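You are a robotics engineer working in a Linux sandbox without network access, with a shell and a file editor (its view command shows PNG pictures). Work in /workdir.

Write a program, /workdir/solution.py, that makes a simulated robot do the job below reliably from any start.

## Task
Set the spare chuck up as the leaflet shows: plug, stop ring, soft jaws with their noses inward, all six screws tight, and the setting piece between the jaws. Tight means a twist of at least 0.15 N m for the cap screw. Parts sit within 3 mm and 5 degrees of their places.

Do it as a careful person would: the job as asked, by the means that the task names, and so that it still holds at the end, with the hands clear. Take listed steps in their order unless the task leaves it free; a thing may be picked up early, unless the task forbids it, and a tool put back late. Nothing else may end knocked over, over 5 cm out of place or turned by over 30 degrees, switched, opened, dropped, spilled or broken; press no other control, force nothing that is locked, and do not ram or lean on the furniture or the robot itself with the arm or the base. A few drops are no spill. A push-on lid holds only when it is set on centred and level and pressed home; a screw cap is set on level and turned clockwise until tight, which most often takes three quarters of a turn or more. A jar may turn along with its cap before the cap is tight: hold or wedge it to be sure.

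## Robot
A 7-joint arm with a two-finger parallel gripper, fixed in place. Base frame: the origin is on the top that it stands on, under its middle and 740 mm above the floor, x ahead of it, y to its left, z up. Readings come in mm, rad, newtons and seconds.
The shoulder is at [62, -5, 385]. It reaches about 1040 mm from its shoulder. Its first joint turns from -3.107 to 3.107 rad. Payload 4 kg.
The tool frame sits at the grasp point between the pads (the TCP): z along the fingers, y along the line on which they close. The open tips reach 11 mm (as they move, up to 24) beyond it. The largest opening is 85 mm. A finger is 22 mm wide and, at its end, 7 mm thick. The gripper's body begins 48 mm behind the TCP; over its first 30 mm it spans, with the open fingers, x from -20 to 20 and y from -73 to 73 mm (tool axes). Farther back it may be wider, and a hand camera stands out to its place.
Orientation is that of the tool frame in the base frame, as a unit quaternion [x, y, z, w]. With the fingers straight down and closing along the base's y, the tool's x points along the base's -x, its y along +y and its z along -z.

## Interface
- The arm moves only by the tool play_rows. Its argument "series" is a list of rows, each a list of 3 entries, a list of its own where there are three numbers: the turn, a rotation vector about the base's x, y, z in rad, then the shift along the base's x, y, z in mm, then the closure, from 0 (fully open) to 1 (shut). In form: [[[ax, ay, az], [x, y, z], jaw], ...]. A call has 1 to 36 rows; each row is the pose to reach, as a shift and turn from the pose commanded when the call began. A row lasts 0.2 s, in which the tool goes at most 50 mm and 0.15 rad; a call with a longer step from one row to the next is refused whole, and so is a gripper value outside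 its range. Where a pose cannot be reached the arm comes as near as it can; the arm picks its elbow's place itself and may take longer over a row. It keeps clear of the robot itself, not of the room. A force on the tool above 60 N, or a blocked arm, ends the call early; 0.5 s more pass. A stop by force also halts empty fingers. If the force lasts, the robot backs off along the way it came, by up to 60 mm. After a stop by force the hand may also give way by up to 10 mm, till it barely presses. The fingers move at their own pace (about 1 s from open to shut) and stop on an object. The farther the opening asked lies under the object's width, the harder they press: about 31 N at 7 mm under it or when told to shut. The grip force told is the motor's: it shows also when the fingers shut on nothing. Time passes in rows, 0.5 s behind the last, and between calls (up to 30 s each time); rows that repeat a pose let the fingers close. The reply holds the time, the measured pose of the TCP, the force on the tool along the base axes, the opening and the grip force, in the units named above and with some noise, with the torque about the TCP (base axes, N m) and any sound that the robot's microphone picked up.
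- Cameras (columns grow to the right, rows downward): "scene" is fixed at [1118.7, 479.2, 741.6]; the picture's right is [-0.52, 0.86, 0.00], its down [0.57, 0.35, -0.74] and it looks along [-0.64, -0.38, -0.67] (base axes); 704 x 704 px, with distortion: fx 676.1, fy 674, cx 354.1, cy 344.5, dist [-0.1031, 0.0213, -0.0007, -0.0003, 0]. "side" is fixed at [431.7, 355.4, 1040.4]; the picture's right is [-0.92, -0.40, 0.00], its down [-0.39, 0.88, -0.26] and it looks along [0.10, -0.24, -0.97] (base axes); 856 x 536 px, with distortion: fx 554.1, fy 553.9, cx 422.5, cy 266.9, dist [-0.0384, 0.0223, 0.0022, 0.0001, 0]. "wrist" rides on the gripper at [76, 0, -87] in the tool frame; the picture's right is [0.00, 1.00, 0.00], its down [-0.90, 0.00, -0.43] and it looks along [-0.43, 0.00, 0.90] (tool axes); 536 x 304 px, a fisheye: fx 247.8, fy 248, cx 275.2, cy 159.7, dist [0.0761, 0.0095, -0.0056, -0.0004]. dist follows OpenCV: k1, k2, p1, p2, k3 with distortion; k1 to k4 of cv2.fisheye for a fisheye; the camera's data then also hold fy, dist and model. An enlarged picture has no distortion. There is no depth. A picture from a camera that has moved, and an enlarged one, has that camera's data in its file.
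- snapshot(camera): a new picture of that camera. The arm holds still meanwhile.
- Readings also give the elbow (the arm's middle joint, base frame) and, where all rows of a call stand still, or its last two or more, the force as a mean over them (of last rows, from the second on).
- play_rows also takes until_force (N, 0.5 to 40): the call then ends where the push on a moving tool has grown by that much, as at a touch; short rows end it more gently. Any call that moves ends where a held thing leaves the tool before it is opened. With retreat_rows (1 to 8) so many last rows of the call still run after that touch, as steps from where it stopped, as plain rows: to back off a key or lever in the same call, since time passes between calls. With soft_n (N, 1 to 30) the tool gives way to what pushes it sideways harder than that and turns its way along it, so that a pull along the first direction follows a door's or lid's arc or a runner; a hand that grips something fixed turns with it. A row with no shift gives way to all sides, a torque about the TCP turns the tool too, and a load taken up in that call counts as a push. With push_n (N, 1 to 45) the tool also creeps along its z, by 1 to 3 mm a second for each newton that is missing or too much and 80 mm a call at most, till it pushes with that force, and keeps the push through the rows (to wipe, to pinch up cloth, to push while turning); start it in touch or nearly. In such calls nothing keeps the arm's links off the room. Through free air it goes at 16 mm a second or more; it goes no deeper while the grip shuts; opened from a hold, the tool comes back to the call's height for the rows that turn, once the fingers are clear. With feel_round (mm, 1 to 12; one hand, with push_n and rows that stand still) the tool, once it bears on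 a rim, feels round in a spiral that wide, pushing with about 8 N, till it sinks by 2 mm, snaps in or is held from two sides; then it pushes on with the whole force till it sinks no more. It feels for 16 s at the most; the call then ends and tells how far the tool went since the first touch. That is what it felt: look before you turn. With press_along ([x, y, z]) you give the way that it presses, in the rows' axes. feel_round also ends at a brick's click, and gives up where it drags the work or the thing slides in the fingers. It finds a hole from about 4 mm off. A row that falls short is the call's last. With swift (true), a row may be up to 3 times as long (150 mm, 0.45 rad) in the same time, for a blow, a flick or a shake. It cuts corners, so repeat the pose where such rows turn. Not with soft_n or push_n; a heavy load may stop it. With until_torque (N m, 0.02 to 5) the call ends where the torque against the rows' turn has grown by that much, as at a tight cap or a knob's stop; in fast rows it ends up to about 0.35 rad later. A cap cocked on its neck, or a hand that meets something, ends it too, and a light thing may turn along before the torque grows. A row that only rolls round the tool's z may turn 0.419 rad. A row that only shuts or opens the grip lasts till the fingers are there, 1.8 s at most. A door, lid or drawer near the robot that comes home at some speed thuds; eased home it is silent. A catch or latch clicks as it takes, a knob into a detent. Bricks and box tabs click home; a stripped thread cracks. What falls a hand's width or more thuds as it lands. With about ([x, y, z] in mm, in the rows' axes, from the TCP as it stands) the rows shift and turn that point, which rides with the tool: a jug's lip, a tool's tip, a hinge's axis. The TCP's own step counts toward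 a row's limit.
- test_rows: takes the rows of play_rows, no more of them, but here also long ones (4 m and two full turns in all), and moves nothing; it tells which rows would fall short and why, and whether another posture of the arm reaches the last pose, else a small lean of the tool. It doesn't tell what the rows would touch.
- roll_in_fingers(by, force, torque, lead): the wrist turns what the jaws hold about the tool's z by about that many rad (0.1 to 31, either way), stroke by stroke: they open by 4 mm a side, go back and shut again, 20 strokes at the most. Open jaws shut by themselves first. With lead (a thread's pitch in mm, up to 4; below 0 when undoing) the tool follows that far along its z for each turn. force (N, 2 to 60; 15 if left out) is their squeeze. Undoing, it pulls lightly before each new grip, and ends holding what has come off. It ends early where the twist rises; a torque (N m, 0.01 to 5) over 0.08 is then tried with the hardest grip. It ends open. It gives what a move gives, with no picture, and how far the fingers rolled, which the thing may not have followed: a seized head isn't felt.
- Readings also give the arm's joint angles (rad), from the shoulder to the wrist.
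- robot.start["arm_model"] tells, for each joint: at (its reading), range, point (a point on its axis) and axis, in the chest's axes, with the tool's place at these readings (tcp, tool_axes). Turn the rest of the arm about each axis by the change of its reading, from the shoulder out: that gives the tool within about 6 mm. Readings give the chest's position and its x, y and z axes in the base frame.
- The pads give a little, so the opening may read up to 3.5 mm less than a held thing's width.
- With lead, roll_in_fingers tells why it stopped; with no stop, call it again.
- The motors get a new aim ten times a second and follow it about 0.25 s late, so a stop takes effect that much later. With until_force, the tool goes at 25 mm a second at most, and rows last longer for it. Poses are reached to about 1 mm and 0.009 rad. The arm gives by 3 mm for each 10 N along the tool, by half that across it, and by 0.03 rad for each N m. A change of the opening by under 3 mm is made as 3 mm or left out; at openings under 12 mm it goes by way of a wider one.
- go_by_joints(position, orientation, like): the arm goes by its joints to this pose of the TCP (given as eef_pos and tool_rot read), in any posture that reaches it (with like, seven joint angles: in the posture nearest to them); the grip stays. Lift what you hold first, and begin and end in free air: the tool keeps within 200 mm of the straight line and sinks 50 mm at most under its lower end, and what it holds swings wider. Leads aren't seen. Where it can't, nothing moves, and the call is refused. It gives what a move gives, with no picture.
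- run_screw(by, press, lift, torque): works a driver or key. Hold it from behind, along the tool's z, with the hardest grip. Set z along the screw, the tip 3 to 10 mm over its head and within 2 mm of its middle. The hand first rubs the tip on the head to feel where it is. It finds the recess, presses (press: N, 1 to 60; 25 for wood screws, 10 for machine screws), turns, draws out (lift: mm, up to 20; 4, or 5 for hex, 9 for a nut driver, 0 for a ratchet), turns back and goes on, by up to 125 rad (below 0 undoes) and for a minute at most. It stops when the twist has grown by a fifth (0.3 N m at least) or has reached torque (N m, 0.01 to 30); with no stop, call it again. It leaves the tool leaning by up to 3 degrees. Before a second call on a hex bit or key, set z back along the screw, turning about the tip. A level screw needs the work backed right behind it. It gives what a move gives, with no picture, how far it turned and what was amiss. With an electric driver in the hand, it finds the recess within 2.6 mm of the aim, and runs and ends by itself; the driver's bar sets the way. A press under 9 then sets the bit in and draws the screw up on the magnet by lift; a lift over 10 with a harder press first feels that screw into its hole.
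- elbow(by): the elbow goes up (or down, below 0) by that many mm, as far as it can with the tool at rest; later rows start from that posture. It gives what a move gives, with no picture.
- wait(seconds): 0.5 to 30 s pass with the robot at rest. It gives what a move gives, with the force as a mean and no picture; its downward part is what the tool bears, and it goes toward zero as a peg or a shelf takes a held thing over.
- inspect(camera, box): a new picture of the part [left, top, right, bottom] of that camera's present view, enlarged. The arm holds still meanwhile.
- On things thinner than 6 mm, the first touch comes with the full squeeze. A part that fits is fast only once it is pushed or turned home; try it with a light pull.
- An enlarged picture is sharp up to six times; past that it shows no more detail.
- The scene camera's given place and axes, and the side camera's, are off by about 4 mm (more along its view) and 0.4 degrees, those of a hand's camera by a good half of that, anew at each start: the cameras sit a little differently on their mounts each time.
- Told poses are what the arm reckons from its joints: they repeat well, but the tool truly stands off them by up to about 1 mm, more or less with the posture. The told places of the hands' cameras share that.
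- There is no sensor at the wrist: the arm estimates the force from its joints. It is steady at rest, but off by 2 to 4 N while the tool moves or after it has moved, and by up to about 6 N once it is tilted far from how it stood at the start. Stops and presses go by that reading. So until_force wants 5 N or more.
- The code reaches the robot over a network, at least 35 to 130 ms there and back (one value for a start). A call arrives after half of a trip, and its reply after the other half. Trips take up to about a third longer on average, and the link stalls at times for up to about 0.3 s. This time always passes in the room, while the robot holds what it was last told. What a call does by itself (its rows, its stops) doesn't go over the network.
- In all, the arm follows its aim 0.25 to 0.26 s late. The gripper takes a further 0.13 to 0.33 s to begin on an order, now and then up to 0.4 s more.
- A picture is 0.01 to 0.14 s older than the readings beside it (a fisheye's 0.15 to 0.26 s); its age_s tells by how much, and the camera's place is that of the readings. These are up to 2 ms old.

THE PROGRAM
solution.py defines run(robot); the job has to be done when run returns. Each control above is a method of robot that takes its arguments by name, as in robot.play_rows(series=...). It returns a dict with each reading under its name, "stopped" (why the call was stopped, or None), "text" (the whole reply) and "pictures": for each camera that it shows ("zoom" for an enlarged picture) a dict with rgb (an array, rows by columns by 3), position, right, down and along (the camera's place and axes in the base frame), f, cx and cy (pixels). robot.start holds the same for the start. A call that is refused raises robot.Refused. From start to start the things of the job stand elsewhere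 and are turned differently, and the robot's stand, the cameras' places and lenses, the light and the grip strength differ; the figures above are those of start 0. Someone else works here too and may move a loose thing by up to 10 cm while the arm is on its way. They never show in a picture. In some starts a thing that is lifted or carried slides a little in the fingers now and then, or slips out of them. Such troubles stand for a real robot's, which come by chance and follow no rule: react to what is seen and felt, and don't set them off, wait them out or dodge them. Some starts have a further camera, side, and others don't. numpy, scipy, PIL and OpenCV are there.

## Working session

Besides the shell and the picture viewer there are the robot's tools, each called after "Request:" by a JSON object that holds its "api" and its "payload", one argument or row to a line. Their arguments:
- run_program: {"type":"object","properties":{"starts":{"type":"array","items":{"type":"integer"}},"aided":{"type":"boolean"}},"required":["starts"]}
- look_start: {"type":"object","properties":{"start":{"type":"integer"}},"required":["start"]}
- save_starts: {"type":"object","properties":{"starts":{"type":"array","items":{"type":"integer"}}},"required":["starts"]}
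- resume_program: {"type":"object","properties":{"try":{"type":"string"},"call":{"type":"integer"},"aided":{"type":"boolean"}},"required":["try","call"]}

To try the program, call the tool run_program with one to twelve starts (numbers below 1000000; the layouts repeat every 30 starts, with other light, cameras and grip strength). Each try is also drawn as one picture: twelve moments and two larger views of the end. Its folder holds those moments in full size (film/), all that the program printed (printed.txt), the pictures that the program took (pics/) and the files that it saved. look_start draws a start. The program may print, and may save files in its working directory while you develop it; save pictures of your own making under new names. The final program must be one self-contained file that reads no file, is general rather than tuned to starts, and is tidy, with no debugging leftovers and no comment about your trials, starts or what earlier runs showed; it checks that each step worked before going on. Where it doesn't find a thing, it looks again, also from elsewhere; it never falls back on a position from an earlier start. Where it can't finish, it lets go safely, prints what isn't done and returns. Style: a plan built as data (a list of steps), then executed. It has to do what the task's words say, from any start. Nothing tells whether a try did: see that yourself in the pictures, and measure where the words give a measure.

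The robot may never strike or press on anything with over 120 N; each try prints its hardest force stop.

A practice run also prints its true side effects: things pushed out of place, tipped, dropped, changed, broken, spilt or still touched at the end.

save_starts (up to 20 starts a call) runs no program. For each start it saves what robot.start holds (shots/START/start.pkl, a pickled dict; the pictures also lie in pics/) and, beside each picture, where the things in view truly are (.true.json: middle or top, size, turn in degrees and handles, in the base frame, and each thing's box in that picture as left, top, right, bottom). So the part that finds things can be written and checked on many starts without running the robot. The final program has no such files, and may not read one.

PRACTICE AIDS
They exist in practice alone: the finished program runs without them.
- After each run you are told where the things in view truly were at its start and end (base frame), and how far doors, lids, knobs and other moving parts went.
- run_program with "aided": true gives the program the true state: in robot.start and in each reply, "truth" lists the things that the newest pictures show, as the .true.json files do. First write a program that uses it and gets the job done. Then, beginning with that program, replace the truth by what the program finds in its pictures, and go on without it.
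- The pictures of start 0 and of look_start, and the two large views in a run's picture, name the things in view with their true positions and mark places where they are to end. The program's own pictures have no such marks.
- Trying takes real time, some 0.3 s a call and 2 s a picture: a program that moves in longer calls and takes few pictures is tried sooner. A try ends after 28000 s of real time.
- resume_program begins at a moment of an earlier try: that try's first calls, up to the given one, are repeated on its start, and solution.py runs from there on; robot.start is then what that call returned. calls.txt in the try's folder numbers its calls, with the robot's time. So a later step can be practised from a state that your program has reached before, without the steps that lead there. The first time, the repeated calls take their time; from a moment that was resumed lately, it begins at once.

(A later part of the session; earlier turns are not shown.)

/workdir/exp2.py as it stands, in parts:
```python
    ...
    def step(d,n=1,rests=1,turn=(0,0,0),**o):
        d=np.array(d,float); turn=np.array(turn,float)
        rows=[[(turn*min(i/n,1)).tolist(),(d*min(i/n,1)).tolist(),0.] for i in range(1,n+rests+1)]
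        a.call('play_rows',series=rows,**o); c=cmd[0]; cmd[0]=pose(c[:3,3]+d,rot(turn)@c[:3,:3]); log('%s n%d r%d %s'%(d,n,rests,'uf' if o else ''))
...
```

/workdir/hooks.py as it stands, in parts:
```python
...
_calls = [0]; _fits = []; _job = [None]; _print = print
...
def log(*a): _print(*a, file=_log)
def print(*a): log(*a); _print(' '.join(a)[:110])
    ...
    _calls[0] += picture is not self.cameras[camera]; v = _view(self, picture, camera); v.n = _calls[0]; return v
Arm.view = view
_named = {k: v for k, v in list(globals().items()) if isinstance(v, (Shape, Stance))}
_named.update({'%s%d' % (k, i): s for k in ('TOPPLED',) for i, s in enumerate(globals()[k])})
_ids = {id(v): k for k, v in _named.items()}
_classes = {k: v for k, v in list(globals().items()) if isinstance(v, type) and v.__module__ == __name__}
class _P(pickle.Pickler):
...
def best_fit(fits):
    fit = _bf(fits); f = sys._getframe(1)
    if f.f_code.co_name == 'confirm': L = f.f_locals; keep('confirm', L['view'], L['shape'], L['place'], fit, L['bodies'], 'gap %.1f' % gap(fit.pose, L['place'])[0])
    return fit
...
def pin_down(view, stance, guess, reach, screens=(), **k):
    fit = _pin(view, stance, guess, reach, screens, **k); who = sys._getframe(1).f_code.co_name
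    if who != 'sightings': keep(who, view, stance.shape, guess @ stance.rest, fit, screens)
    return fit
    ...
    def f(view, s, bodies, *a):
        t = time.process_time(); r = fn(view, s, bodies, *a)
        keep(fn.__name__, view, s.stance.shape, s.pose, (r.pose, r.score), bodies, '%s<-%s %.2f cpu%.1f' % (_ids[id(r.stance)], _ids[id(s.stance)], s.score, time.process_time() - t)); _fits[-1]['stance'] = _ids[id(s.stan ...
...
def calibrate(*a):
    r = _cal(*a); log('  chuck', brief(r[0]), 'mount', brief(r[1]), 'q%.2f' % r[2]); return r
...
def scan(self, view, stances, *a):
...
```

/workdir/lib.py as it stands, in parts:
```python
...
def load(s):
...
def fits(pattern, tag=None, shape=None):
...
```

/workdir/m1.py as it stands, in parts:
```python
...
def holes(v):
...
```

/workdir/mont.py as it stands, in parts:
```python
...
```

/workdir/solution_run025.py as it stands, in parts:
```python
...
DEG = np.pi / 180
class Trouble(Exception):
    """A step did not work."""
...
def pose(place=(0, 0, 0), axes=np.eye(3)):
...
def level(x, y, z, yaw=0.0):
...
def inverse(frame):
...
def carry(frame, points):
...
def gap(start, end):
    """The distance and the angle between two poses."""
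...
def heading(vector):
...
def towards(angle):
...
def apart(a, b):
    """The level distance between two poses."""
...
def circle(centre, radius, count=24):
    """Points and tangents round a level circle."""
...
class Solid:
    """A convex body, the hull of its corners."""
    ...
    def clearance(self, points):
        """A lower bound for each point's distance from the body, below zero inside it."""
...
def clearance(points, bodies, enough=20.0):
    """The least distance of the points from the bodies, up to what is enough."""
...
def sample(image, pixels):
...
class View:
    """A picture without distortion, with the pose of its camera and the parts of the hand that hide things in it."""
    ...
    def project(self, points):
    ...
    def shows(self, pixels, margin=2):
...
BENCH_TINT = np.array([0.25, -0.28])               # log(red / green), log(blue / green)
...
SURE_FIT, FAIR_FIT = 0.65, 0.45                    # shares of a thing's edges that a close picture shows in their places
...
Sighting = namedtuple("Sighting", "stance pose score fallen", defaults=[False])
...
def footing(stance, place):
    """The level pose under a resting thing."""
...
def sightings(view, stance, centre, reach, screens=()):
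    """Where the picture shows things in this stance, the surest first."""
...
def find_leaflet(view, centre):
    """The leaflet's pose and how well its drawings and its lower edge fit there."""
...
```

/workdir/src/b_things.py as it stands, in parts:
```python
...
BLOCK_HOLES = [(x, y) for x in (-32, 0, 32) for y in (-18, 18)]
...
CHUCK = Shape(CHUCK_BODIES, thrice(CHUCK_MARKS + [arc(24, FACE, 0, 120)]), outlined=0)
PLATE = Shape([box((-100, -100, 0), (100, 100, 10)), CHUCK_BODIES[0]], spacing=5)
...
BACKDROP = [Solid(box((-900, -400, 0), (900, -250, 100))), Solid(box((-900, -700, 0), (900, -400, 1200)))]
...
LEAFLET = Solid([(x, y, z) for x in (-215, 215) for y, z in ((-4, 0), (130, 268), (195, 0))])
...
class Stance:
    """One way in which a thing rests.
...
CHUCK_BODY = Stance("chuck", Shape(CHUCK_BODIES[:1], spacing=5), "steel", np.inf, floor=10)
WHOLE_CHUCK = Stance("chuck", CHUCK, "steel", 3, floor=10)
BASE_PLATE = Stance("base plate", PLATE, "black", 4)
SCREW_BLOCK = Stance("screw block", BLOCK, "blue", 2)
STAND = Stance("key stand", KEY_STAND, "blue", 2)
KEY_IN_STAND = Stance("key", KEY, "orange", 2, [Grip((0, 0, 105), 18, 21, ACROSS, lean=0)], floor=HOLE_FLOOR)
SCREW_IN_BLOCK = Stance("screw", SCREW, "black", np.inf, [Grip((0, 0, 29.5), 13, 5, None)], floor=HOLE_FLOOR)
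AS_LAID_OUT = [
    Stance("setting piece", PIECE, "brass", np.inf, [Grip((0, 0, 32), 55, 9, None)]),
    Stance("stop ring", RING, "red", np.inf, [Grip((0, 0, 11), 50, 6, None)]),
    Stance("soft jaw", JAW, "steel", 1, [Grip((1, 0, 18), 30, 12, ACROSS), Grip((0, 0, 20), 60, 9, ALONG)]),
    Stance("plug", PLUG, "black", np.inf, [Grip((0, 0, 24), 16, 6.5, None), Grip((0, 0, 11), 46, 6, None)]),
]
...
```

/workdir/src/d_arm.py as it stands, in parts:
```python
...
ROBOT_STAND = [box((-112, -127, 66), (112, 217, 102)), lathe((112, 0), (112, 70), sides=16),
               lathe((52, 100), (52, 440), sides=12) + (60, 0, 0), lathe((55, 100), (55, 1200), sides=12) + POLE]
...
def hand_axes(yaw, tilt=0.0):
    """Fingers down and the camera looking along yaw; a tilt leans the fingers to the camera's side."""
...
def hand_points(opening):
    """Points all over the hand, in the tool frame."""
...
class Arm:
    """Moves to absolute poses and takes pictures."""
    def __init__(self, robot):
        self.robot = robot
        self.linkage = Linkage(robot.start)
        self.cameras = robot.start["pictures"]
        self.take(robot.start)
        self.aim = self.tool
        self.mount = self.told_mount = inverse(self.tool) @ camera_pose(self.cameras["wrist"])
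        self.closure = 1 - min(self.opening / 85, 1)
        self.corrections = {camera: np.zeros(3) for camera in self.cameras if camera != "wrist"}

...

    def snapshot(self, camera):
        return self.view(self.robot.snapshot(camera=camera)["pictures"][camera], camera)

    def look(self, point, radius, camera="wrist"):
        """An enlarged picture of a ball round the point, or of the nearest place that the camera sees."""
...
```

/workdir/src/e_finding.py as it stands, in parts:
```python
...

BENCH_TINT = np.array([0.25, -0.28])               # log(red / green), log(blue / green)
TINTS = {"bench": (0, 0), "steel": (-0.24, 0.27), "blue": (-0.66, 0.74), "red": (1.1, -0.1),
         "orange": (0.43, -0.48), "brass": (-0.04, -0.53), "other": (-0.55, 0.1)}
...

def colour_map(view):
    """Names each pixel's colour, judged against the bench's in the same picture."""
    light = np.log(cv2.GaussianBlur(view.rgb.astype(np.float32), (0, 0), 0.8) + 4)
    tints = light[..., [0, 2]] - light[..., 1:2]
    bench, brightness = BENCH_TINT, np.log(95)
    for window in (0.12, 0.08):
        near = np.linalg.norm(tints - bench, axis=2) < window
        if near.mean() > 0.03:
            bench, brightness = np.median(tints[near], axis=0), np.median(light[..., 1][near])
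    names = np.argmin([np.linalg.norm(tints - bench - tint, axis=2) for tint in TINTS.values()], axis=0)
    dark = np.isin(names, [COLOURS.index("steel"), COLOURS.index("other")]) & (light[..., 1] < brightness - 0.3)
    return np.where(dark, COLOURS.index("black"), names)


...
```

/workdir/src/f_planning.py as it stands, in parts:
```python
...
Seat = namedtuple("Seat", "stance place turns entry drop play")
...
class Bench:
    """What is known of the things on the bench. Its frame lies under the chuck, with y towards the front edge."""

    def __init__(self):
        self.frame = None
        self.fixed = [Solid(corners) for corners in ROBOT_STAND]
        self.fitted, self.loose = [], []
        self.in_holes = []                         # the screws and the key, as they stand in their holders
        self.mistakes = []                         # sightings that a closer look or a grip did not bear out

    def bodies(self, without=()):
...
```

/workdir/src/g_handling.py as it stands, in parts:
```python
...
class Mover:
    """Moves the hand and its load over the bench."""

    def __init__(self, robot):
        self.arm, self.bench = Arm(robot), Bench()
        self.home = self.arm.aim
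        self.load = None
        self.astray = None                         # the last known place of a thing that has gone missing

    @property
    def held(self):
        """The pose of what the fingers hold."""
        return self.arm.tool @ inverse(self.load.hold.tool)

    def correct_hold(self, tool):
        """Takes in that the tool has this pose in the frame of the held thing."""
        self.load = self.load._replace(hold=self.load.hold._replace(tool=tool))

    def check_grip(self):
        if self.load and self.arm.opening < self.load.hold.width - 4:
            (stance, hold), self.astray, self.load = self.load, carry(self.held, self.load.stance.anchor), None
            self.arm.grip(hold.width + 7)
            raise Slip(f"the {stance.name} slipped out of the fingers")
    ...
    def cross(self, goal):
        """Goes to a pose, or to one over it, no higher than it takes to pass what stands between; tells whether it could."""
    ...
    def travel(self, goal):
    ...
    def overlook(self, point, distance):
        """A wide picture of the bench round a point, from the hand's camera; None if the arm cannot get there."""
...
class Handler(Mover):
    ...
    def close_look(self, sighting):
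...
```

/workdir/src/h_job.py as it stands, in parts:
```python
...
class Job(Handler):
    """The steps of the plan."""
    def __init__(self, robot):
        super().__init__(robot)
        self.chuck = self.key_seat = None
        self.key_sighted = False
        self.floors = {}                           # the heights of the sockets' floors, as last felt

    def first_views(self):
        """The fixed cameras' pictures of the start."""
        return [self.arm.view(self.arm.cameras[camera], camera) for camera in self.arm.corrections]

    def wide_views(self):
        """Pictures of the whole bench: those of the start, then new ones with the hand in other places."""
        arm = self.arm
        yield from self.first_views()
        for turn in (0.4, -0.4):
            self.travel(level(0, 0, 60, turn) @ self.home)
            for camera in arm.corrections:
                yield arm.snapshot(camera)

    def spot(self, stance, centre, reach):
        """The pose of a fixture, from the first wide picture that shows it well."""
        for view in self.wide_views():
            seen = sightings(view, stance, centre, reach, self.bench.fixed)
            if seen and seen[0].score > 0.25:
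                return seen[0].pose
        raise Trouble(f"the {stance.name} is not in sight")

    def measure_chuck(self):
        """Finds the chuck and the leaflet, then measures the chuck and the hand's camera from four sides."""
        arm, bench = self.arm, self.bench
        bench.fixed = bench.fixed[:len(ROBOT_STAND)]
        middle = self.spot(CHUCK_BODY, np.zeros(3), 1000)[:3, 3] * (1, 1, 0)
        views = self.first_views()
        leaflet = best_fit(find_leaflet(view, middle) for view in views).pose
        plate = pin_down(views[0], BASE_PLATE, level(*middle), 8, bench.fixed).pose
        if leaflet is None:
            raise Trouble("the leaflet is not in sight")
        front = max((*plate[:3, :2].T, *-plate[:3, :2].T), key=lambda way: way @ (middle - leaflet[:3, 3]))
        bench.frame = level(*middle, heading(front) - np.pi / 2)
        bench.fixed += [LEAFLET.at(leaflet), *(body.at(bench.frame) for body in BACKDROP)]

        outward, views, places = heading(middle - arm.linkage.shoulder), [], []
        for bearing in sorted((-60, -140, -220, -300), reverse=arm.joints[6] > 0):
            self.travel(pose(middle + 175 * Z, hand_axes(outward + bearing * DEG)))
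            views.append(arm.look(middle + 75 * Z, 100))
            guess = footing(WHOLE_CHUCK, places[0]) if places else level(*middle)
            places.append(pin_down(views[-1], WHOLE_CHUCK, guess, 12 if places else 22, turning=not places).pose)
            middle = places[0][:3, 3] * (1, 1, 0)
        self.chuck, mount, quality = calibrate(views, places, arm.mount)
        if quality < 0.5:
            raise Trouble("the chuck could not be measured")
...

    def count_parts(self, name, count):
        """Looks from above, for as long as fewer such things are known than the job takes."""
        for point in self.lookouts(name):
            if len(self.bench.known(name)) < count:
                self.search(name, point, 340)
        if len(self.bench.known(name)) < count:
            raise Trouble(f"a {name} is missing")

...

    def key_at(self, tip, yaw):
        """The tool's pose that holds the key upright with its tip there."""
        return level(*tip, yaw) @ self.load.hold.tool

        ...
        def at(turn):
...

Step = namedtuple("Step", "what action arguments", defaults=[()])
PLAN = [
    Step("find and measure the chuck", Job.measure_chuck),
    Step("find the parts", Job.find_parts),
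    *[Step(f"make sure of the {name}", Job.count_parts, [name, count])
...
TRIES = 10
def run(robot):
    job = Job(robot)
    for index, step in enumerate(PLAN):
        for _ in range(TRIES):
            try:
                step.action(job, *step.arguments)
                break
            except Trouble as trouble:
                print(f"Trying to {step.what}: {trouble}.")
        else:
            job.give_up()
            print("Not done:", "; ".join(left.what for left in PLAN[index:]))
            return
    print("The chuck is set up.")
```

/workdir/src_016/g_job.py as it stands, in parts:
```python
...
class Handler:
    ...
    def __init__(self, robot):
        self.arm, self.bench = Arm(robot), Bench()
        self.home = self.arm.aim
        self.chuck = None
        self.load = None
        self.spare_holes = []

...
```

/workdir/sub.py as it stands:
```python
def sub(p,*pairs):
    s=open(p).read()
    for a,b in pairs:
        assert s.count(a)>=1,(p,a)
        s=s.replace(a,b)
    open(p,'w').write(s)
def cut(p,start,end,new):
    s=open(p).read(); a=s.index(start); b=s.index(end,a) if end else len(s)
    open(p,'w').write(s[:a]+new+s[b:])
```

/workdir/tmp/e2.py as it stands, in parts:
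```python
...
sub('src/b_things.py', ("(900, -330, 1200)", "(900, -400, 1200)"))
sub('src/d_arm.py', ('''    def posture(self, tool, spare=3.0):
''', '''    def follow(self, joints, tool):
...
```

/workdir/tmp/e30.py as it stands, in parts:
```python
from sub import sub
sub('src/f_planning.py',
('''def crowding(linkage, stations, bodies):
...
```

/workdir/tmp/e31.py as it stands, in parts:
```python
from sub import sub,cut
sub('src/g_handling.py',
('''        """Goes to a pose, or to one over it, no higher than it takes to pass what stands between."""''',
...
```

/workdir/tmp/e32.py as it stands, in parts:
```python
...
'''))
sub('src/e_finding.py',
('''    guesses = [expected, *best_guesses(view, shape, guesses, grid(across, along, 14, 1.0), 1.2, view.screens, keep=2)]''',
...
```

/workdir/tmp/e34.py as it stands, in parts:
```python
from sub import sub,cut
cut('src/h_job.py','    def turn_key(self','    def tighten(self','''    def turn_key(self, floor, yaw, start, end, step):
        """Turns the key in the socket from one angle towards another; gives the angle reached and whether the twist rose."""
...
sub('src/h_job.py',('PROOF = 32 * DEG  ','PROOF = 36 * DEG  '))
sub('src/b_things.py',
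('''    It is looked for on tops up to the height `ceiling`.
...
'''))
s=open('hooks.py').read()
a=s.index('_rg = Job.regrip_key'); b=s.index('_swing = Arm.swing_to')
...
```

```bash
cd /workdir && cat > tmp/first.py <<'E'
exec(open('/workdir/lib.py').read())
import os
ALL=sorted(int(d) for d in os.listdir('shots'))
res={}
for s in ALL[int(sys.argv[1])::2]:
    st,T=load(s); lay=48 if s%30==18 else s%30
    F,leaf=pickle.load(open('tmp/frame%d.pkl'%lay,'rb')); T0=load(lay)[1]
    S=[t for t in T0 if t['name']=='cap screw']; blk=np.median([t['centre'] for t in S],axis=0)[:2]
    key=carry(F,(-200,-40,0))[:2] if lay not in(3,17) else carry(F,(-200,-40,0))[:2]
    K=[t for t in T+T0 if 'key' in t['name']]
    if K: key=np.array(K[0]['centre'][:2])
    r=res[s]={'home':(carry(inverse(F),st['eef_pos']).round(), np.round(st['joint angles'],1))}
    for cam in ('scene','side'):
        v=View(st['pictures'][cam]); fixed=[Solid(c) for c in ROBOT_STAND]
        c=sightings(v,CHUCK_BODY,np.zeros(3),1000,fixed)
        r[cam,'chuck']=[(round(apart(x.pose,F)),round(x.score,2)) for x in c[:2]]
        l=find_leaflet(v,F[:3,3]); r[cam,'leaf']=l.pose is not None and (round(apart(l.pose,leaf)),round(gap(l.pose,leaf)[1]/DEG),round(l.quality,2))
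        mid=c[0].pose[:3,3]*(1,1,0) if c and apart(c[0].pose,F)<30 else F[:3,3]
        p=pin_down(v,BASE_PLATE,level(*mid),8,fixed); r[cam,'plate']=(round((heading(p.pose[:3,0])-heading(F[:3,0]))/DEG+45)%90-45,round(p.quality,2))
        fixed+=[LEAFLET.at(leaf),*(x.at(F) for x in BACKDROP)]+CHUCK.bodies(F)[:1]+PLATE.bodies(F)[:1]
        r[cam,'block']=[(round(np.linalg.norm(x.pose[:2,3]-blk)),round(x.score,2)) for x in sightings(v,SCREW_BLOCK,F[:3,3],600,fixed)[:3]]
        r[cam,'stand']=[(round(np.linalg.norm(x.pose[:2,3]-key)),round(x.score,2),round(np.linalg.norm(x.pose[:2,3]-blk))) for x in sightings(v,STAND,F[:3,3],600,fixed)[:4]]
pickle.dump(res,open('tmp/first%s.pkl'%sys.argv[1],'wb'))
E
time (python3 tmp/first.py 0 & python3 tmp/first.py 1; wait)
cat > tmp/b.py <<'E'
import pickle,numpy as np
R={**pickle.load(open('tmp/first0.pkl','rb')),**pickle.load(open('tmp/first1.pkl','rb'))}
H=np.array([r['home'][0] for r in R.values()]); print(len(R),'home',H.min(0),H.max(0))
for cam in('scene','side'):
    for w,tol in(('chuck',25),('block',25),('stand',25)):
        good=[r[cam,w][0][1] for r in R.values() if r[cam,w] and r[cam,w][0][0]<tol]
        print(cam,w,'good',len(good),np.percentile(good,[0,5,50]).round(2),'maxerr',max(r[cam,w][0][0] for r in R.values() if r[cam,w] and r[cam,w][0][0]<tol),'bad',[(s,r[cam,w][:3]) for s,r in sorted(R.items()) if not(r[cam,w] and r[cam,w][0][0]<tol)][:14])
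    good=[r[cam,'leaf'][2] for r in R.values() if r[cam,'leaf'] and r[cam,'leaf'][0]<30 and r[cam,'leaf'][1]<8]
    print(cam,'leaf',len(good),np.percentile(good,[0,5,50]),[(s,r[cam,'leaf']) for s,r in sorted(R.items()) if not(r[cam,'leaf'] and r[cam,'leaf'][0]<30 and r[cam,'leaf'][1]<8)][:25])
    print(cam,'plate',[(s,r[cam,'plate']) for s,r in sorted(R.items()) if abs(r[cam,'plate'][0])>3], np.percentile([r[cam,'plate'][1] for r in R.values()],[0,5,50]))
E
python3 tmp/b.py
```

```text
110 home [-259. -295.  271.] [253. 432. 381.]
scene chuck good 107 [0.19 0.29 0.44] maxerr 23 bad [(66, [(27, np.float64(0.49)), (1066, np.float64(0.09))]), (95, [(915, np.float64(0.07)), (929, np.float64(0.04))]), (99, [])]
scene block good 110 [0.43 0.59 0.78] maxerr 22 bad []
scene stand good 107 [0.27 0.47 0.55] maxerr 23 bad [(105, [(25, np.float64(0.52), 166), (186, np.float64(0.27), 63), (172, np.float64(0.25), 16)]), (122, [(180, np.float64(0.28), 56), (174, np.float64(0.23), 10), (189, np.float64(0.22), 43)]), (128, [(182, np.float64(0.24), 25), (181, np.float64(0.23), 50), (22, np.float64(0.15), 145)])]
scene leaf 108 [0.14  0.677 1.   ] [(86, (33, 0, np.float64(1.0))), (120, (32, 2, np.float64(1.0)))]
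scene plate [] [0.38   0.6045 0.77  ]
side chuck good 98 [0.1  0.16 0.4 ] maxerr 22 bad [(0, [(218, np.float64(0.14)), (290, np.float64(0.11))]), (22, []), (24, [(48, np.float64(0.12)), (219, np.float64(0.11))]), (57, [(367, np.float64(0.09)), (361, np.float64(0.07))]), (61, [(82, np.float64(0.19)), (9, np.float64(0.12))]), (67, []), (82, [(74, np.float64(0.15)), (197, np.float64(0.08))]), (84, [(136, np.float64(0.18)), (5, np.float64(0.18))]), (98, [(319, np.float64(0.11)), (277, np.float64(0.08))]), (101, [(123, np.float64(0.18)), (316, np.float64(0.13))]), (111, [(143, np.float64(0.08)), (312, np.float64(0.06))]), (125, [(32, np.float64(0.14)), (364, np.float64(0.12))])]
side block good 109 [0.26 0.44 0.77] maxerr 18 bad [(48, [])]
side stand good 88 [0.33 0.37 0.58] maxerr 13 bad [(0, [(168, np.float64(0.35), 35), (185, np.float64(0.28), 31), (181, np.float64(0.21), 17)]), (9, [(172, np.float64(0.37), 27), (177, np.float64(0.33), 28), (5, np.float64(0.29), 167)]), (10, [(175, np.float64(0.34), 29), (4, np.float64(0.33), 168), (174, np.float64(0.22), 9)]), (16, [(186, np.float64(0.32), 38), (182, np.float64(0.3), 19), (193, np.float64(0.14), 27)]), (20, [(187, np.float64(0.28), 26), (186, np.float64(0.26), 41), (175, np.float64(0.22), 10)]), (23, [(175, np.float64(0.47), 32), (6, np.float64(0.43), 164), (184, np.float64(0.25), 36)]), (65, [(182, np.float64(0.24), 39), (176, np.float64(0.19), 12), (180, np.float64(0.17), 15)]), (71, [(153, np.float64(0.31), 35), (163, np.float64(0.31), 27), (158, np.float64(0.31), 8)]), (76, [(162, np.float64(0.43), 36), (156, np.float64(0.32), 10), (156, np.float64(0.32), 29)]), (78, [(168, np.float64(0.4), 35), (17, np.float64(0.3), 162), (177, np.float64(0.29), 32)]), (84, [(155, np.float64(0.34), 11), (149, np.float64(0.27), 21), (155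, np.float64(0.27), 14)]), (85, [(172, np.float64(0.37), 25), (21, np.float64(0.29), 149), (182, np.float64(0.26), 28)]), (100, [(181, np.float64(0.32), 29), (185, np.float64(0.26), 29), (180, np.float64(0.16), 16)]), (104, [(174, np.float64(0.39), 38), (1, np.float64(0.27), 164), (160, np.float64(0.26), 6)])]
side leaf 99 [0.05  0.099 1.   ] [(4, (125, 36, np.float64(0.09))), (24, (421, 0, np.float64(0.07))), (27, (337, 3, np.float64(0.08))), (29, (478, 3, np.float64(0.08))), (62, (170, 106, np.float64(0.12))), (93, (200, 53, np.float64(0.04))), (111, (398, 4, np.float64(0.08))), (118, (503, 30, np.float64(0.07))), (126, (131, 42, np.float64(0.11))), (127, (423, 141, np.float64(0.06))), (138, (184, 0, np.float64(0.05)))]
side plate [] [0.24 0.44 0.67]
real	5m39.004s
user	10m37.510s
sys	0m5.433s
```

```bash
cd /workdir && cat > tmp/first2.py <<'E'
exec(open('/workdir/lib.py').read())
import os
ALL=sorted(int(d) for d in os.listdir('shots'))
keys={}
for s in ALL:
    for t in load(s)[1]:
        if 'key' in t['name']: keys[s%30]=t
res={}
for s in ALL[int(sys.argv[1])::2]:
    st,T=load(s); k=keys[s%30]; F=level(*k['centre'][:2],0,(k['yaw']+180)*DEG)@level(200,40,0)
    r=res[s]={}
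    for cam in ('scene','side'):
        v=View(st['pictures'][cam]); fixed=[Solid(c) for c in ROBOT_STAND]
        c=pin_down(v,CHUCK_BODY,F,30,fixed)
        fits_=[best_fit(pin_down(v,WHOLE_CHUCK,F@level(0,0,0,a*DEG),reach,turning=False) for a in (-90,-30)) for reach in (18,30)]
        r[cam]=[(round(apart(f.pose,F),1),round(f.quality,2)) for f in (c,*fits_)]
pickle.dump(res,open('tmp/second%s.pkl'%sys.argv[1],'wb'))
E
time (python3 tmp/first2.py 0 & python3 tmp/first2.py 1; wait)
cat > tmp/b.py <<'E'
import pickle,numpy as np
R={**pickle.load(open('tmp/second0.pkl','rb')),**pickle.load(open('tmp/second1.pkl','rb'))}
for cam in('scene','side'):
    A=np.array([r[cam] for r in R.values()]); S=np.array(list(R))
    print(cam,'body err pct',np.percentile(A[A[:,0,1]>.5,0,0],[50,90,99,100]),'whole q',[np.percentile(A[:,i,1],[0,5,10,25,50]).round(2) for i in (1,2)])
    print('  low',[(int(s),a.tolist()) for s,a in zip(S,A) if min(a[1:,1])<.46][:14])
E
python3 tmp/b.py; python3 mont.py tmp/v.png 4 420 shots/{95,99,122,128}/pics/000_scene.png
```

```text
scene body err pct [ 7.2   13.14  16.582 23.3  ] whole q [array([0.53, 0.55, 0.57, 0.59, 0.61]), array([0.53, 0.56, 0.57, 0.58, 0.61])]
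  low []
side body err pct [ 3.8    7.29   9.504 10.2  ] whole q [array([0.19, 0.33, 0.49, 0.6 , 0.69]), array([0.18, 0.33, 0.49, 0.6 , 0.69])]
  low [(57, [[5.9, 0.36], [4.4, 0.28], [16.9, 0.28]]), (61, [[8.1, 0.37], [8.7, 0.35], [8.7, 0.33]]), (93, [[5.8, 0.32], [6.0, 0.44], [6.0, 0.44]]), (101, [[11.6, 0.2], [19.6, 0.2], [20.1, 0.2]]), (111, [[8.1, 0.32], [15.8, 0.22], [23.4, 0.22]]), (13, [[6.8, 0.34], [6.4, 0.39], [6.3, 0.4]]), (24, [[3.1, 0.33], [3.1, 0.35], [7.7, 0.35]]), (78, [[2.2, 0.3], [1.0, 0.31], [0.7, 0.33]]), (82, [[4.4, 0.4], [9.5, 0.19], [9.1, 0.18]]), (100, [[3.6, 0.46], [4.4, 0.26], [4.5, 0.25]])]
real	0m41.957s
user	1m12.991s
sys	0m3.928s
```

View /workdir/tmp/v.png

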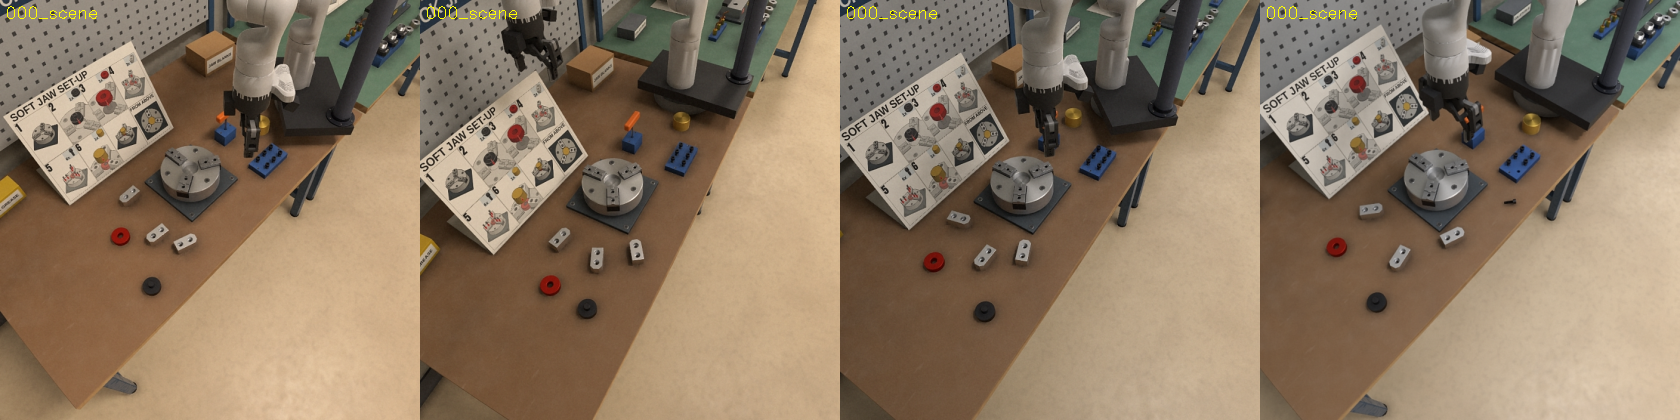

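```bash
cd /workdir && cat > tmp/tint.py <<'E'
exec(open('/workdir/lib.py').read())
import os
ALL=sorted(int(d) for d in os.listdir('shots'))
keys={}
for s in ALL:
    for t in load(s)[1]:
        if 'key' in t['name']: keys[s%30]=t
FR={l:level(*k['centre'][:2],0,(k['yaw']+180)*DEG)@level(200,40,0) for l,k in keys.items()}
pickle.dump(FR,open('tmp/FR.pkl','wb'))
rows=[]
for s in ALL:
    st,T=load(s); F=FR[s%30]
    for cam in ('scene','side'):
        v=View(st['pictures'][cam])
        light = np.log(cv2.GaussianBlur(v.rgb.astype(np.float32), (0, 0), 0.8) + 4); tints = light[..., [0, 2]] - light[..., 1:2]
        bench, brightness = BENCH_TINT, np.log(95)
        for window in (0.12, 0.08):
            near = np.linalg.norm(tints - bench, axis=2) < window
            if near.mean() > 0.03: bench, brightness = np.median(tints[near], axis=0), np.median(light[..., 1][near])
        P=v.project(carry(F,[(x,y,0) for x in range(-300,400,20) for y in range(-100,200,20)])); P=P[v.shows(P)]
        tb=np.median(sample(tints,P),axis=0); lb=np.median(sample(light[...,1],P))
        C=v.project(carry(F,circle((0,0,70),50)[0])); tc=np.median(sample(tints,C),axis=0); lc=np.median(sample(light[...,1],C))
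        rows.append((s,cam=='side',*tb,lb,*bench,brightness,*(tc-tb),lc-lb))
A=np.array(rows); pickle.dump(A,open('tmp/tints.pkl','wb'))
print('true bench',A[:,2:5].min(0),A[:,2:5].mean(0),A[:,2:5].max(0))
e=np.linalg.norm(A[:,2:4]-A[:,5:7],axis=1); o=np.argsort(-e)[:12]; print(np.c_[A[o],e[o]])
print('chuck rel',np.percentile(A[A[:,1]==0,8:],[0,5,50,95,100],axis=0))
print(A[np.isin(A[:,0],(95,99))])
E
python3 tmp/tint.py
```

```text
true bench [ 0.05 -0.35  4.19] [ 0.23 -0.24  4.53] [ 0.38 -0.04  5.01]
[[  0.     1.     0.05  -0.04   4.68   0.26  -0.28   4.57  -0.03   0.03   0.35   0.32]
 [ 98.     1.     0.13  -0.15   4.42   0.25  -0.28   4.55  -0.23   0.23   0.23   0.18]
 [ 22.     1.     0.32  -0.28   4.67   0.17  -0.2    5.37  -0.22   0.23   0.33   0.17]
 [ 95.     0.     0.3   -0.33   4.53   0.16  -0.23   5.16  -0.23   0.22   0.23   0.17]
 [ 99.     0.     0.29  -0.32   4.42   0.16  -0.23   5.14  -0.22   0.23   0.31   0.16]
 [ 67.     1.     0.32  -0.32   4.51   0.19  -0.23   5.19  -0.22   0.23   0.31   0.16]
 [ 48.     1.     0.38  -0.35   4.53   0.25  -0.27   5.22  -0.22   0.23   0.38   0.16]
 [106.     1.     0.33  -0.34   4.48   0.2   -0.27   5.06  -0.23   0.24   0.23   0.15]
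 [ 87.     1.     0.31  -0.31   4.58   0.19  -0.24   5.19  -0.22   0.23   0.33   0.14]
 [ 10.     1.     0.27  -0.29   4.62   0.16  -0.25   5.09  -0.22   0.23   0.37   0.12]
 [  6.     0.     0.26  -0.33   4.41   0.17  -0.28   4.58  -0.24   0.25   0.19   0.1 ]
 [ 16.     1.     0.2   -0.24   4.55   0.25  -0.31   4.53  -0.19   0.18   0.24   0.08]]
chuck rel [[-0.24  0.2   0.09]
 [-0.23  0.21  0.15]
 [-0.23  0.23  0.24]
 [-0.21  0.25  0.35]
 [-0.21  0.25  0.53]]
[[95.    0.    0.3  -0.33  4.53  0.16 -0.23  5.16 -0.23  0.22  0.23]
 [95.    1.    0.25 -0.27  4.63  0.28 -0.32  4.55 -0.21  0.22  0.48]
 [99.    0.    0.29 -0.32  4.42  0.16 -0.23  5.14 -0.22  0.23  0.31]
 [99.    1.    0.25 -0.27  4.44  0.27 -0.3   4.42 -0.23  0.23  0.24]]
```

```bash
cd /workdir && cat > tmp/e.py <<'E'
from sub import *
sub('src/e_finding.py',
('''BENCH_TINT = np.array([0.25, -0.28])               # log(red / green), log(blue / green)
''','''BENCH_TINT = np.array([0.24, -0.26])               # log(red / green), log(blue / green)
CASTS = np.array([0.13, 0.06, 0, -0.06, -0.12])[:, None] * (1, -1)
'''),
('''def colour_map(view):
''','''def bench_colour(tints, greens):
    """The tint and the brightness of the bench: of the large brownish areas it is the warmest, warmer than the floor."""
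    for tint in BENCH_TINT + CASTS:
        for _ in range(4):
            near = np.linalg.norm(tints - tint, axis=2) < 0.07
            if near.mean() < 0.04:
                break
            tint = np.median(tints[near], axis=0)
        else:
            return tint, np.median(greens[near])
    return BENCH_TINT, np.log(95)


def colour_map(view):
'''),
('''    bench, brightness = BENCH_TINT, np.log(95)
    for window in (0.12, 0.08):
        near = np.linalg.norm(tints - bench, axis=2) < window
        if near.mean() > 0.03:
            bench, brightness = np.median(tints[near], axis=0), np.median(light[..., 1][near])
''','''    bench, brightness = bench_colour(tints[::4, ::4], light[::4, ::4, 1])
'''))
E
PYTHONPATH=$PYTHONPATH:/workdir python3 tmp/e.py
cat > tmp/tint2.py <<'E'
exec(open('/workdir/lib.py').read())
A=pickle.load(open('tmp/tints.pkl','rb'))
def est(v):
    light = np.log(cv2.GaussianBlur(v.rgb.astype(np.float32), (0, 0), 0.8) + 4); tints = light[..., [0, 2]] - light[..., 1:2]
    t,b=bench_colour(tints[::4,::4],light[::4,::4,1]); return (*t,b)
B=[]
for a in A:
    B.append(est(View(load(int(a[0]))[0]['pictures']['side' if a[1] else 'scene'])))
B=np.array(B); e=np.linalg.norm(A[:,2:4]-B[:,:2],axis=1); o=np.argsort(-e)[:8]; print(np.c_[A[o,:5],B[o],e[o]]); print('bright err',np.percentile(B[:,2]-A[:,4],[0,5,50,95,100]))
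runs={}
for v,r in fits('02[578]*'):
    if r['tag'] in('overlook','examine','measure_holder','level_fit'): runs.setdefault(r['run'],[]).append((r['tag']=='measure_holder',*est(v)))
for k,x in runs.items():
    x=np.array(x); ref=x[x[:,0]==1,1:].mean(0); d=np.linalg.norm(x[:,1:3]-ref[:2],axis=1)
    print(k,ref,len(x),'worst',np.sort(d)[-3:],'br',(x[:,3]-ref[2]).min().round(2),(x[:,3]-ref[2]).max().round(2))
E
python3 tmp/tint2.py
```

```text
[[  0.     1.     0.05  -0.04   4.68   0.26  -0.28   4.58   0.32]
 [ 16.     1.     0.2   -0.24   4.55   0.25  -0.31   4.52   0.08]
 [ 84.     1.     0.21  -0.22   4.5    0.24  -0.28   4.39   0.07]
 [105.     1.     0.19  -0.16   4.53   0.22  -0.22   4.45   0.07]
 [109.     1.     0.2   -0.23   4.58   0.23  -0.28   4.54   0.07]
 [ 95.     1.     0.25  -0.27   4.63   0.28  -0.33   4.54   0.06]
 [ 85.     1.     0.18  -0.19   4.87   0.21  -0.24   4.82   0.06]
 [100.     1.     0.18  -0.17   4.68   0.21  -0.22   4.63   0.06]]
bright err [-0.11 -0.05  0.01  0.07  0.1 ]
025_start1 [ 0.22 -0.21  4.7 ] 29 worst [0.05 0.05 0.06] br -0.32 0.19
025_start15 [ 0.17 -0.18  4.38] 103 worst [0.1 0.1 0.1] br -0.6 0.4
025_start16 [ 0.25 -0.24  4.55] 28 worst [0.06 0.07 0.07] br -0.22 0.19
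025_start19 [ 0.23 -0.26  4.28] 17 worst [0.04 0.05 0.06] br -0.3 0.33
025_start21 [ 0.19 -0.19  4.55] 15 worst [0.04 0.06 0.08] br -0.52 0.22
025_start22 [ 0.24 -0.21  4.77] 32 worst [0.05 0.05 0.07] br -0.4 0.15
025_start3 [ 0.23 -0.23  4.69] 30 worst [0.04 0.04 0.06] br -0.2 0.18
025_start6 [ 0.23 -0.28  4.55] 70 worst [0.07 0.08 0.08] br -0.41 0.26
027_start14 [ 0.18 -0.17  4.44] 24 worst [0.11 0.11 0.11] br -0.25 0.23
027_start15 [ 0.17 -0.18  4.35] 16 worst [0.05 0.06 0.06] br -0.15 0.42
027_start26 [ 0.21 -0.21  4.48] 23 worst [0.06 0.06 0.06] br -0.59 0.33
027_start27 [ 0.2  -0.15  4.52] 26 worst [0.08 0.08 0.11] br -0.39 0.19
028_start44 [ 0.24 -0.21  4.53] 15 worst [0.03 0.05 0.07] br -0.24 0.31
028_start45 [ 0.26 -0.27  4.31] 15 worst [0.05 0.06 0.09] br -0.68 0.39
028_start53 [ 0.2  -0.22  4.44] 15 worst [0.06 0.08 0.08] br -0.52 0.23
028_start54 [ 0.24 -0.24  4.14] 34 worst [0.05 0.05 0.06] br -0.22 0.36
028_start55 [ 0.2  -0.19  4.58] 15 worst [0.04 0.04 0.08] br -0.35 0.23
028_start56 [ 0.22 -0.22  4.42] 15 worst [0.04 0.04 0.05] br -0.36 0.37
028_start57 [ 0.23 -0.22  4.42] 20 worst [0.   0.01 0.01] br -0.11 0.07
028_start58 [ 0.25 -0.29  4.11] 15 worst [0.03 0.04 0.06] br -0.26 0.15
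```

```bash
cd /workdir && cat > tmp/e.py <<'E'
from sub import *
cut('src/h_job.py','''    def first_views(self):''','''    def count_parts(self''','''    def wide_views(self):
        """The newest pictures of the fixed cameras."""
        return [self.arm.view(self.arm.cameras[camera], camera) for camera in self.arm.corrections]

    def look_again(self):
        """Draws the hand back to another place and takes new pictures with the fixed cameras."""
        arm = self.arm
        bearing = heading(self.home[:3, 3] - arm.linkage.shoulder) + next(self.asides)
        self.travel(pose(arm.linkage.shoulder + 340 * towards(bearing) + 90 * Z, hand_axes(bearing + np.pi)))
        arm.renew_pictures()
        if self.chuck is not None:
            self.correct_cameras()

    def spot(self, stance, centre, reach):
        """The wide picture that shows a fixture best, and the fixture's pose in it."""
        fixed = self.bench.fixed
        found = [(view, seen) for view in self.wide_views() for seen in sightings(view, stance, centre, reach, fixed)
                 if seen.score > 0.2 and clearance(carry(seen.pose, [stance.shape.middle]), fixed) > 10]
        if not found:
            raise Trouble(f"the {stance.name} is not in sight")
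        view, seen = max(found, key=lambda entry: entry[1].score)
        return view, seen.pose

    def find_bench(self):
        """Tells from the chuck's plate and the leaflet behind it how the bench lies."""
        bench = self.bench
        bench.fixed = bench.fixed[:len(ROBOT_STAND)]
        view, rough = self.spot(CHUCK_BODY, np.zeros(3), 1000)
        middle = rough[:3, 3] * (1, 1, 0)
        plate = pin_down(view, BASE_PLATE, level(*middle), 8, bench.fixed).pose
        leaflet = best_fit(find_leaflet(view, middle) for view in self.wide_views())
        if leaflet.quality < 0.13:
            raise Trouble("the leaflet is not in sight")
        front = max((*plate[:3, :2].T, *-plate[:3, :2].T), key=lambda way: way @ (middle - carry(leaflet.pose, 100 * Y)))
        bench.frame = level(*middle, heading(front) - np.pi / 2)
        bench.fixed += [LEAFLET.at(leaflet.pose), *(body.at(bench.frame) for body in BACKDROP)]

    def measure_chuck(self):
        """Finds the chuck, then measures it and the place of the hand's camera from four sides."""
        arm, bench = self.arm, self.bench
        self.find_bench()
        foot, views, places = bench.frame, [], []
        for bearing in sorted((-60, -140, -220, -300), reverse=arm.joints[6] > 0):
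            self.travel(pose(foot[:3, 3] + 175 * Z, hand_axes(heading(foot[:3, 3] - arm.linkage.shoulder) + bearing * DEG)))
            views.append(arm.look(foot[:3, 3] + 75 * Z, 100))
            if not places:
                foot = footing(CHUCK_BODY, pin_down(views[0], CHUCK_BODY, foot, 36).pose)
            places.append(pin_down(views[-1], WHOLE_CHUCK, foot, 14, turning=not places).pose)
            foot = footing(WHOLE_CHUCK, places[0])
        chuck, mount, quality = calibrate(views, places, arm.mount)
        if quality < 0.55:
            raise Trouble("the chuck could not be measured")
        self.chuck, arm.mount, bench.frame[:2, 3] = chuck, mount, chuck[:2, 3]
        bench.fixed += CHUCK.bodies(chuck) + PLATE.bodies(bench.frame)[:1]
        self.correct_cameras()

    def correct_cameras(self):
        """Sets the places of the fixed cameras right by the measured chuck."""
        for camera, view in zip(self.arm.corrections, self.wide_views()):
            fit = pin_down(view, WHOLE_CHUCK, footing(WHOLE_CHUCK, self.chuck), 28, turning=False)
            if fit.quality > FAIR_FIT:
                self.arm.corrections[camera] += (self.chuck - fit.pose)[:3, 3]

    def measure_holder(self, stance, content, holes):
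        """Measures the screw block or the key's stand from close by, and notes what should stand in its holes."""
        def contents(place):
            return [Sighting(content, place @ level(*hole, 0) @ content.rest, 0.9) for hole in holes]

        bench = self.bench
        _, rough = self.spot(stance, bench.frame[:3, 3], 600)
        self.overlook(rough[:3, 3] + 20 * Z, 280)
        screens = [body for seen in contents(rough) for body in content.shape.bodies(seen.pose)]
        fit = pin_down(self.close_look(Sighting(stance, rough, 1)), stance, rough, 14, screens)
        if fit.quality < 0.4:
            raise Trouble(f"the {stance.name} could not be measured")
        standing = contents(fit.pose)
        bench.fixed += stance.shape.bodies(fit.pose)
        bench.in_holes += standing
        bench.loose += standing

    def find_parts(self):
        for view in self.wide_views():
            self.bench.scan(view, AS_LAID_OUT)

''')
sub('src/h_job.py',
('''        self.chuck = self.key_seat = None
''','''        self.chuck = None
        self.asides = itertools.cycle((0, 0.3, -0.3))
'''),
('''    def key_at(self, tip, yaw):''','''    @property
    def key_seat(self):
        place = next(hole.pose for hole in self.bench.in_holes if hole.stance is KEY_IN_STAND)
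        return Seat(KEY_IN_STAND, place, 1, 34, 0, 17)

    def key_at(self, tip, yaw):'''),
('''Step = namedtuple("Step", "what action arguments", defaults=[()])
PLAN = [
    Step("find and measure the chuck", Job.measure_chuck),
''','''# A step that does not work is tried again, after its `remedy` if it has one.
Step = namedtuple("Step", "what action arguments remedy", defaults=[(), None])
PLAN = [
    Step("measure the chuck", Job.measure_chuck, [], Job.look_again),
    Step("measure the screw block", Job.measure_holder, [SCREW_BLOCK, SCREW_IN_BLOCK, BLOCK_HOLES], Job.look_again),
    Step("measure the key's stand", Job.measure_holder, [STAND, KEY_IN_STAND, [(0, 0)]], Job.look_again),
'''),
('''        for _ in range(TRIES):
            try:
''','''        for attempt in range(TRIES):
            try:
                if attempt and step.remedy:
                    step.remedy(job)
'''))
sub('src/d_arm.py',
('''        self.cameras = robot.start["pictures"]
''','''        self.cameras = dict(robot.start["pictures"])
'''),
('''    def snapshot(self, camera):
        return self.view(self.robot.snapshot(camera=camera)["pictures"][camera], camera)
''','''    def renew_pictures(self):
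        for camera in self.corrections:
            self.cameras[camera] = self.robot.snapshot(camera=camera)["pictures"][camera]
'''))
sub('src/f_planning.py',('''    def __init__(self):
        self.frame = None
''','''    def __init__(self, frame):
        self.frame = frame
'''))
sub('src/g_handling.py',('''        self.arm, self.bench = Arm(robot), Bench()
        self.home = self.arm.aim
''','''        self.arm = Arm(robot)
        self.home = self.arm.aim
        self.bench = Bench(level(*self.home[:2, 3], 0))
'''))
sub('hooks.py',("Arm.view = view\n","""Arm.view = view
_renew = Arm.renew_pictures
def renew_pictures(self): _renew(self); _calls[0] += len(self.corrections)
Arm.renew_pictures = renew_pictures
"""))
E
PYTHONPATH=$PYTHONPATH:/workdir python3 tmp/e.py
cat > tmp/first3.py <<'E'
exec(open('/workdir/lib.py').read())
import os
ALL=sorted(int(d) for d in os.listdir('shots')); FR=pickle.load(open('tmp/FR.pkl','rb'))
class Done(Exception): pass
for s in ALL[int(sys.argv[1])::2]:
    st,T=load(s); F=FR[s%30]; st['pictures'].pop('side')
    class R: start=st
    job=Job(R); msg=[]
    try:
        job.find_bench(); b=job.bench; d,a=gap(b.frame,F)
        if d>20 or a>2*DEG: msg.append('frame %.0f %.1f'%(d,a/DEG))
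        room=clearance(carry(job.home,hand_points(85)),b.bodies(),50)
        if room<25: msg.append('room %.0f'%room)
        moves=[]
        job.arm.move=lambda *g,**k: moves.append(('m',g[-1][2,3].round())); job.arm.swing_to=lambda g,j: moves.append(('s',g[2,3].round()))
        bearing=sorted((-60, -140, -220, -300), reverse=job.arm.joints[6] > 0)[0]
        if not job.cross(pose(b.frame[:3,3]+175*Z,hand_axes(heading(b.frame[:3,3]-job.arm.linkage.shoulder)+bearing*DEG))): msg.append('NO WAY')
        elif len(moves)>2: msg.append(str(moves))
        job.chuck=best_fit(pin_down(job.wide_views()[0],WHOLE_CHUCK,F@level(0,0,0,a*DEG),28,turning=False) for a in (-90,-30)).pose; job.chuck[:2,3]=F[:2,3]
        b.frame=F; b.fixed+=CHUCK.bodies(job.chuck)+PLATE.bodies(F)[:1]; job.correct_cameras()
        for aside in (0,.3,-.3):
            bearing = heading(job.home[:3, 3] - job.arm.linkage.shoulder) + aside
            if not job.cross(pose(job.arm.linkage.shoulder + 340 * towards(bearing) + 90 * Z, hand_axes(bearing + np.pi))): msg.append('nopark %.1f'%aside)
        for stance,at in((SCREW_BLOCK,(-215,125,0)),(STAND,(-200,-40,0))):
            p=job.spot(stance,F[:3,3],600)[1]; e=np.linalg.norm(p[:2,3]-carry(F,at)[:2])
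            if e>8: msg.append('%s %.0f'%(stance.name,e))
            b.fixed+=stance.shape.bodies(F@level(*at))
    except Trouble as t: msg.append(str(t))
    if msg: print(s,msg,flush=True)
E
time (python3 tmp/first3.py 0 > tmp/o1 & python3 tmp/first3.py 1 > tmp/o2; wait); cat tmp/o1 tmp/o2 | cut -c1-200
```

```text
12 ['nopark 0.3']
14 ['nopark -0.3']
57 ['key stand 49']
105 ['key stand 10']
109 ['the chuck is not in sight']
13 ['frame 12 2.2']
15 ['nopark 0.3']
26 ['nopark 0.3']
72 ['nopark 0.3']
74 ['frame 23 0.0']
92 ['nopark 0.3']
104 ['nopark 0.3']
106 ['room 14']
116 ['nopark 0.0', 'nopark 0.3']
122 ['the key stand is not in sight']
128 ['key stand 12']
134 ['room 7', 'nopark -0.3']
real	3m42.423s
user	6m50.076s
sys	0m6.804s
```

```bash
cd /workdir && cat > tmp/a.py <<'E'
exec(open('/workdir/lib.py').read())
import os
FR=pickle.load(open('tmp/FR.pkl','rb'))
PAL=np.array([(80,110,150),(230,230,230),(200,80,0),(0,0,255),(0,140,255),(0,220,220),(0,160,0),(0,0,0)],np.uint8)
ims=[]
for s in (109,134):
    st,T=load(s); v=View(st['pictures']['scene'])
    print([(round(apart(x.pose,FR[s%30])),round(x.score,2)) for x in sightings(v,CHUCK_BODY,np.zeros(3),1000,[Solid(c) for c in ROBOT_STAND])[:3]])
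    ims+=[v.rgb[...,::-1],PAL[v.colours]]
cv2.imwrite('tmp/v.png',cv2.resize(np.hstack(ims),None,fx=.6,fy=.6,interpolation=cv2.INTER_AREA))
E
python3 tmp/a.py
```

```text
[(11, np.float64(0.19)), (520, np.float64(0.09)), (217, np.float64(0.09))]
[(5, np.float64(0.5)), (263, np.float64(0.11)), (459, np.float64(0.09))]
```

View /workdir/tmp/v.png

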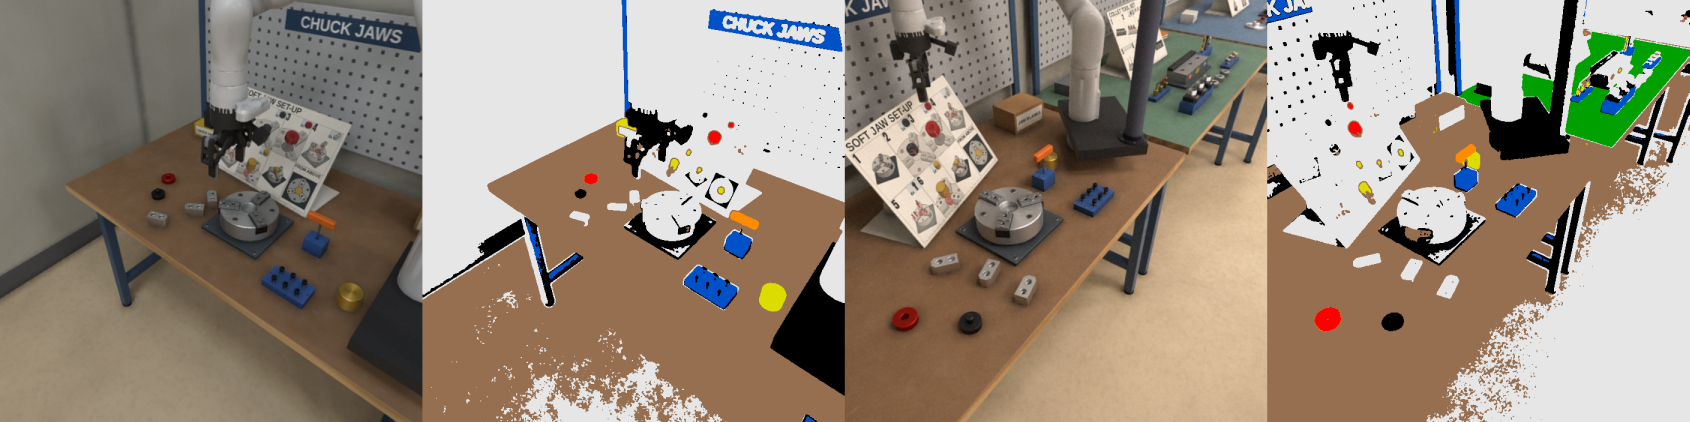

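```bash
cd /workdir && cat > tmp/e.py <<'E'
from sub import *
sub('src/b_things.py',('''WHOLE_CHUCK = Stance(''','''CHUCK_BODY.rim, CHUCK_BODY.ground = circle((0, 0, 0), 135)[0], circle((0, 0, 0), 170)[0]       # clear of its plate
WHOLE_CHUCK = Stance('''))
E
PYTHONPATH=$PYTHONPATH:/workdir python3 tmp/e.py
cat > tmp/a.py <<'E'
exec(open('/workdir/lib.py').read())
import os
ALL=sorted(int(d) for d in os.listdir('shots')); FR=pickle.load(open('tmp/FR.pkl','rb'))
cam=sys.argv[1]; G=[];B=[]
for s in ALL:
    st,T=load(s); v=View(st['pictures'][cam])
    c=[(round(apart(x.pose,FR[s%30])),round(x.score,2)) for x in sightings(v,CHUCK_BODY,np.zeros(3),1000,[Solid(c) for c in ROBOT_STAND])]
    G.append((float(max([q for e,q in c if e<28],default=0)),s)); B.append((float(max([q for e,q in c if e>=28],default=0)),s))
print(cam,'true',sorted(G)[:10],np.median([g[0] for g in G]),'\nfalse',sorted(B)[-8:])
E
(python3 tmp/a.py scene > tmp/o1 & python3 tmp/a.py side > tmp/o2; wait); cat tmp/o1 tmp/o2
```

```text
scene true [(0.26, 105), (0.28, 98), (0.28, 115), (0.32, 109), (0.33, 74), (0.34, 19), (0.36, 93), (0.37, 8), (0.37, 23), (0.37, 48)] 0.45 
false [(0.24, 72), (0.24, 105), (0.25, 81), (0.26, 84), (0.28, 66), (0.31, 61), (0.33, 27), (0.35, 21)]
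side true [(0.0, 61), (0.0, 82), (0.0, 111), (0.08, 101), (0.13, 78), (0.14, 57), (0.16, 0), (0.17, 93), (0.18, 13), (0.21, 24)] 0.47 
false [(0.22, 101), (0.23, 73), (0.23, 97), (0.23, 102), (0.23, 122), (0.24, 130), (0.25, 133), (0.28, 115)]
```

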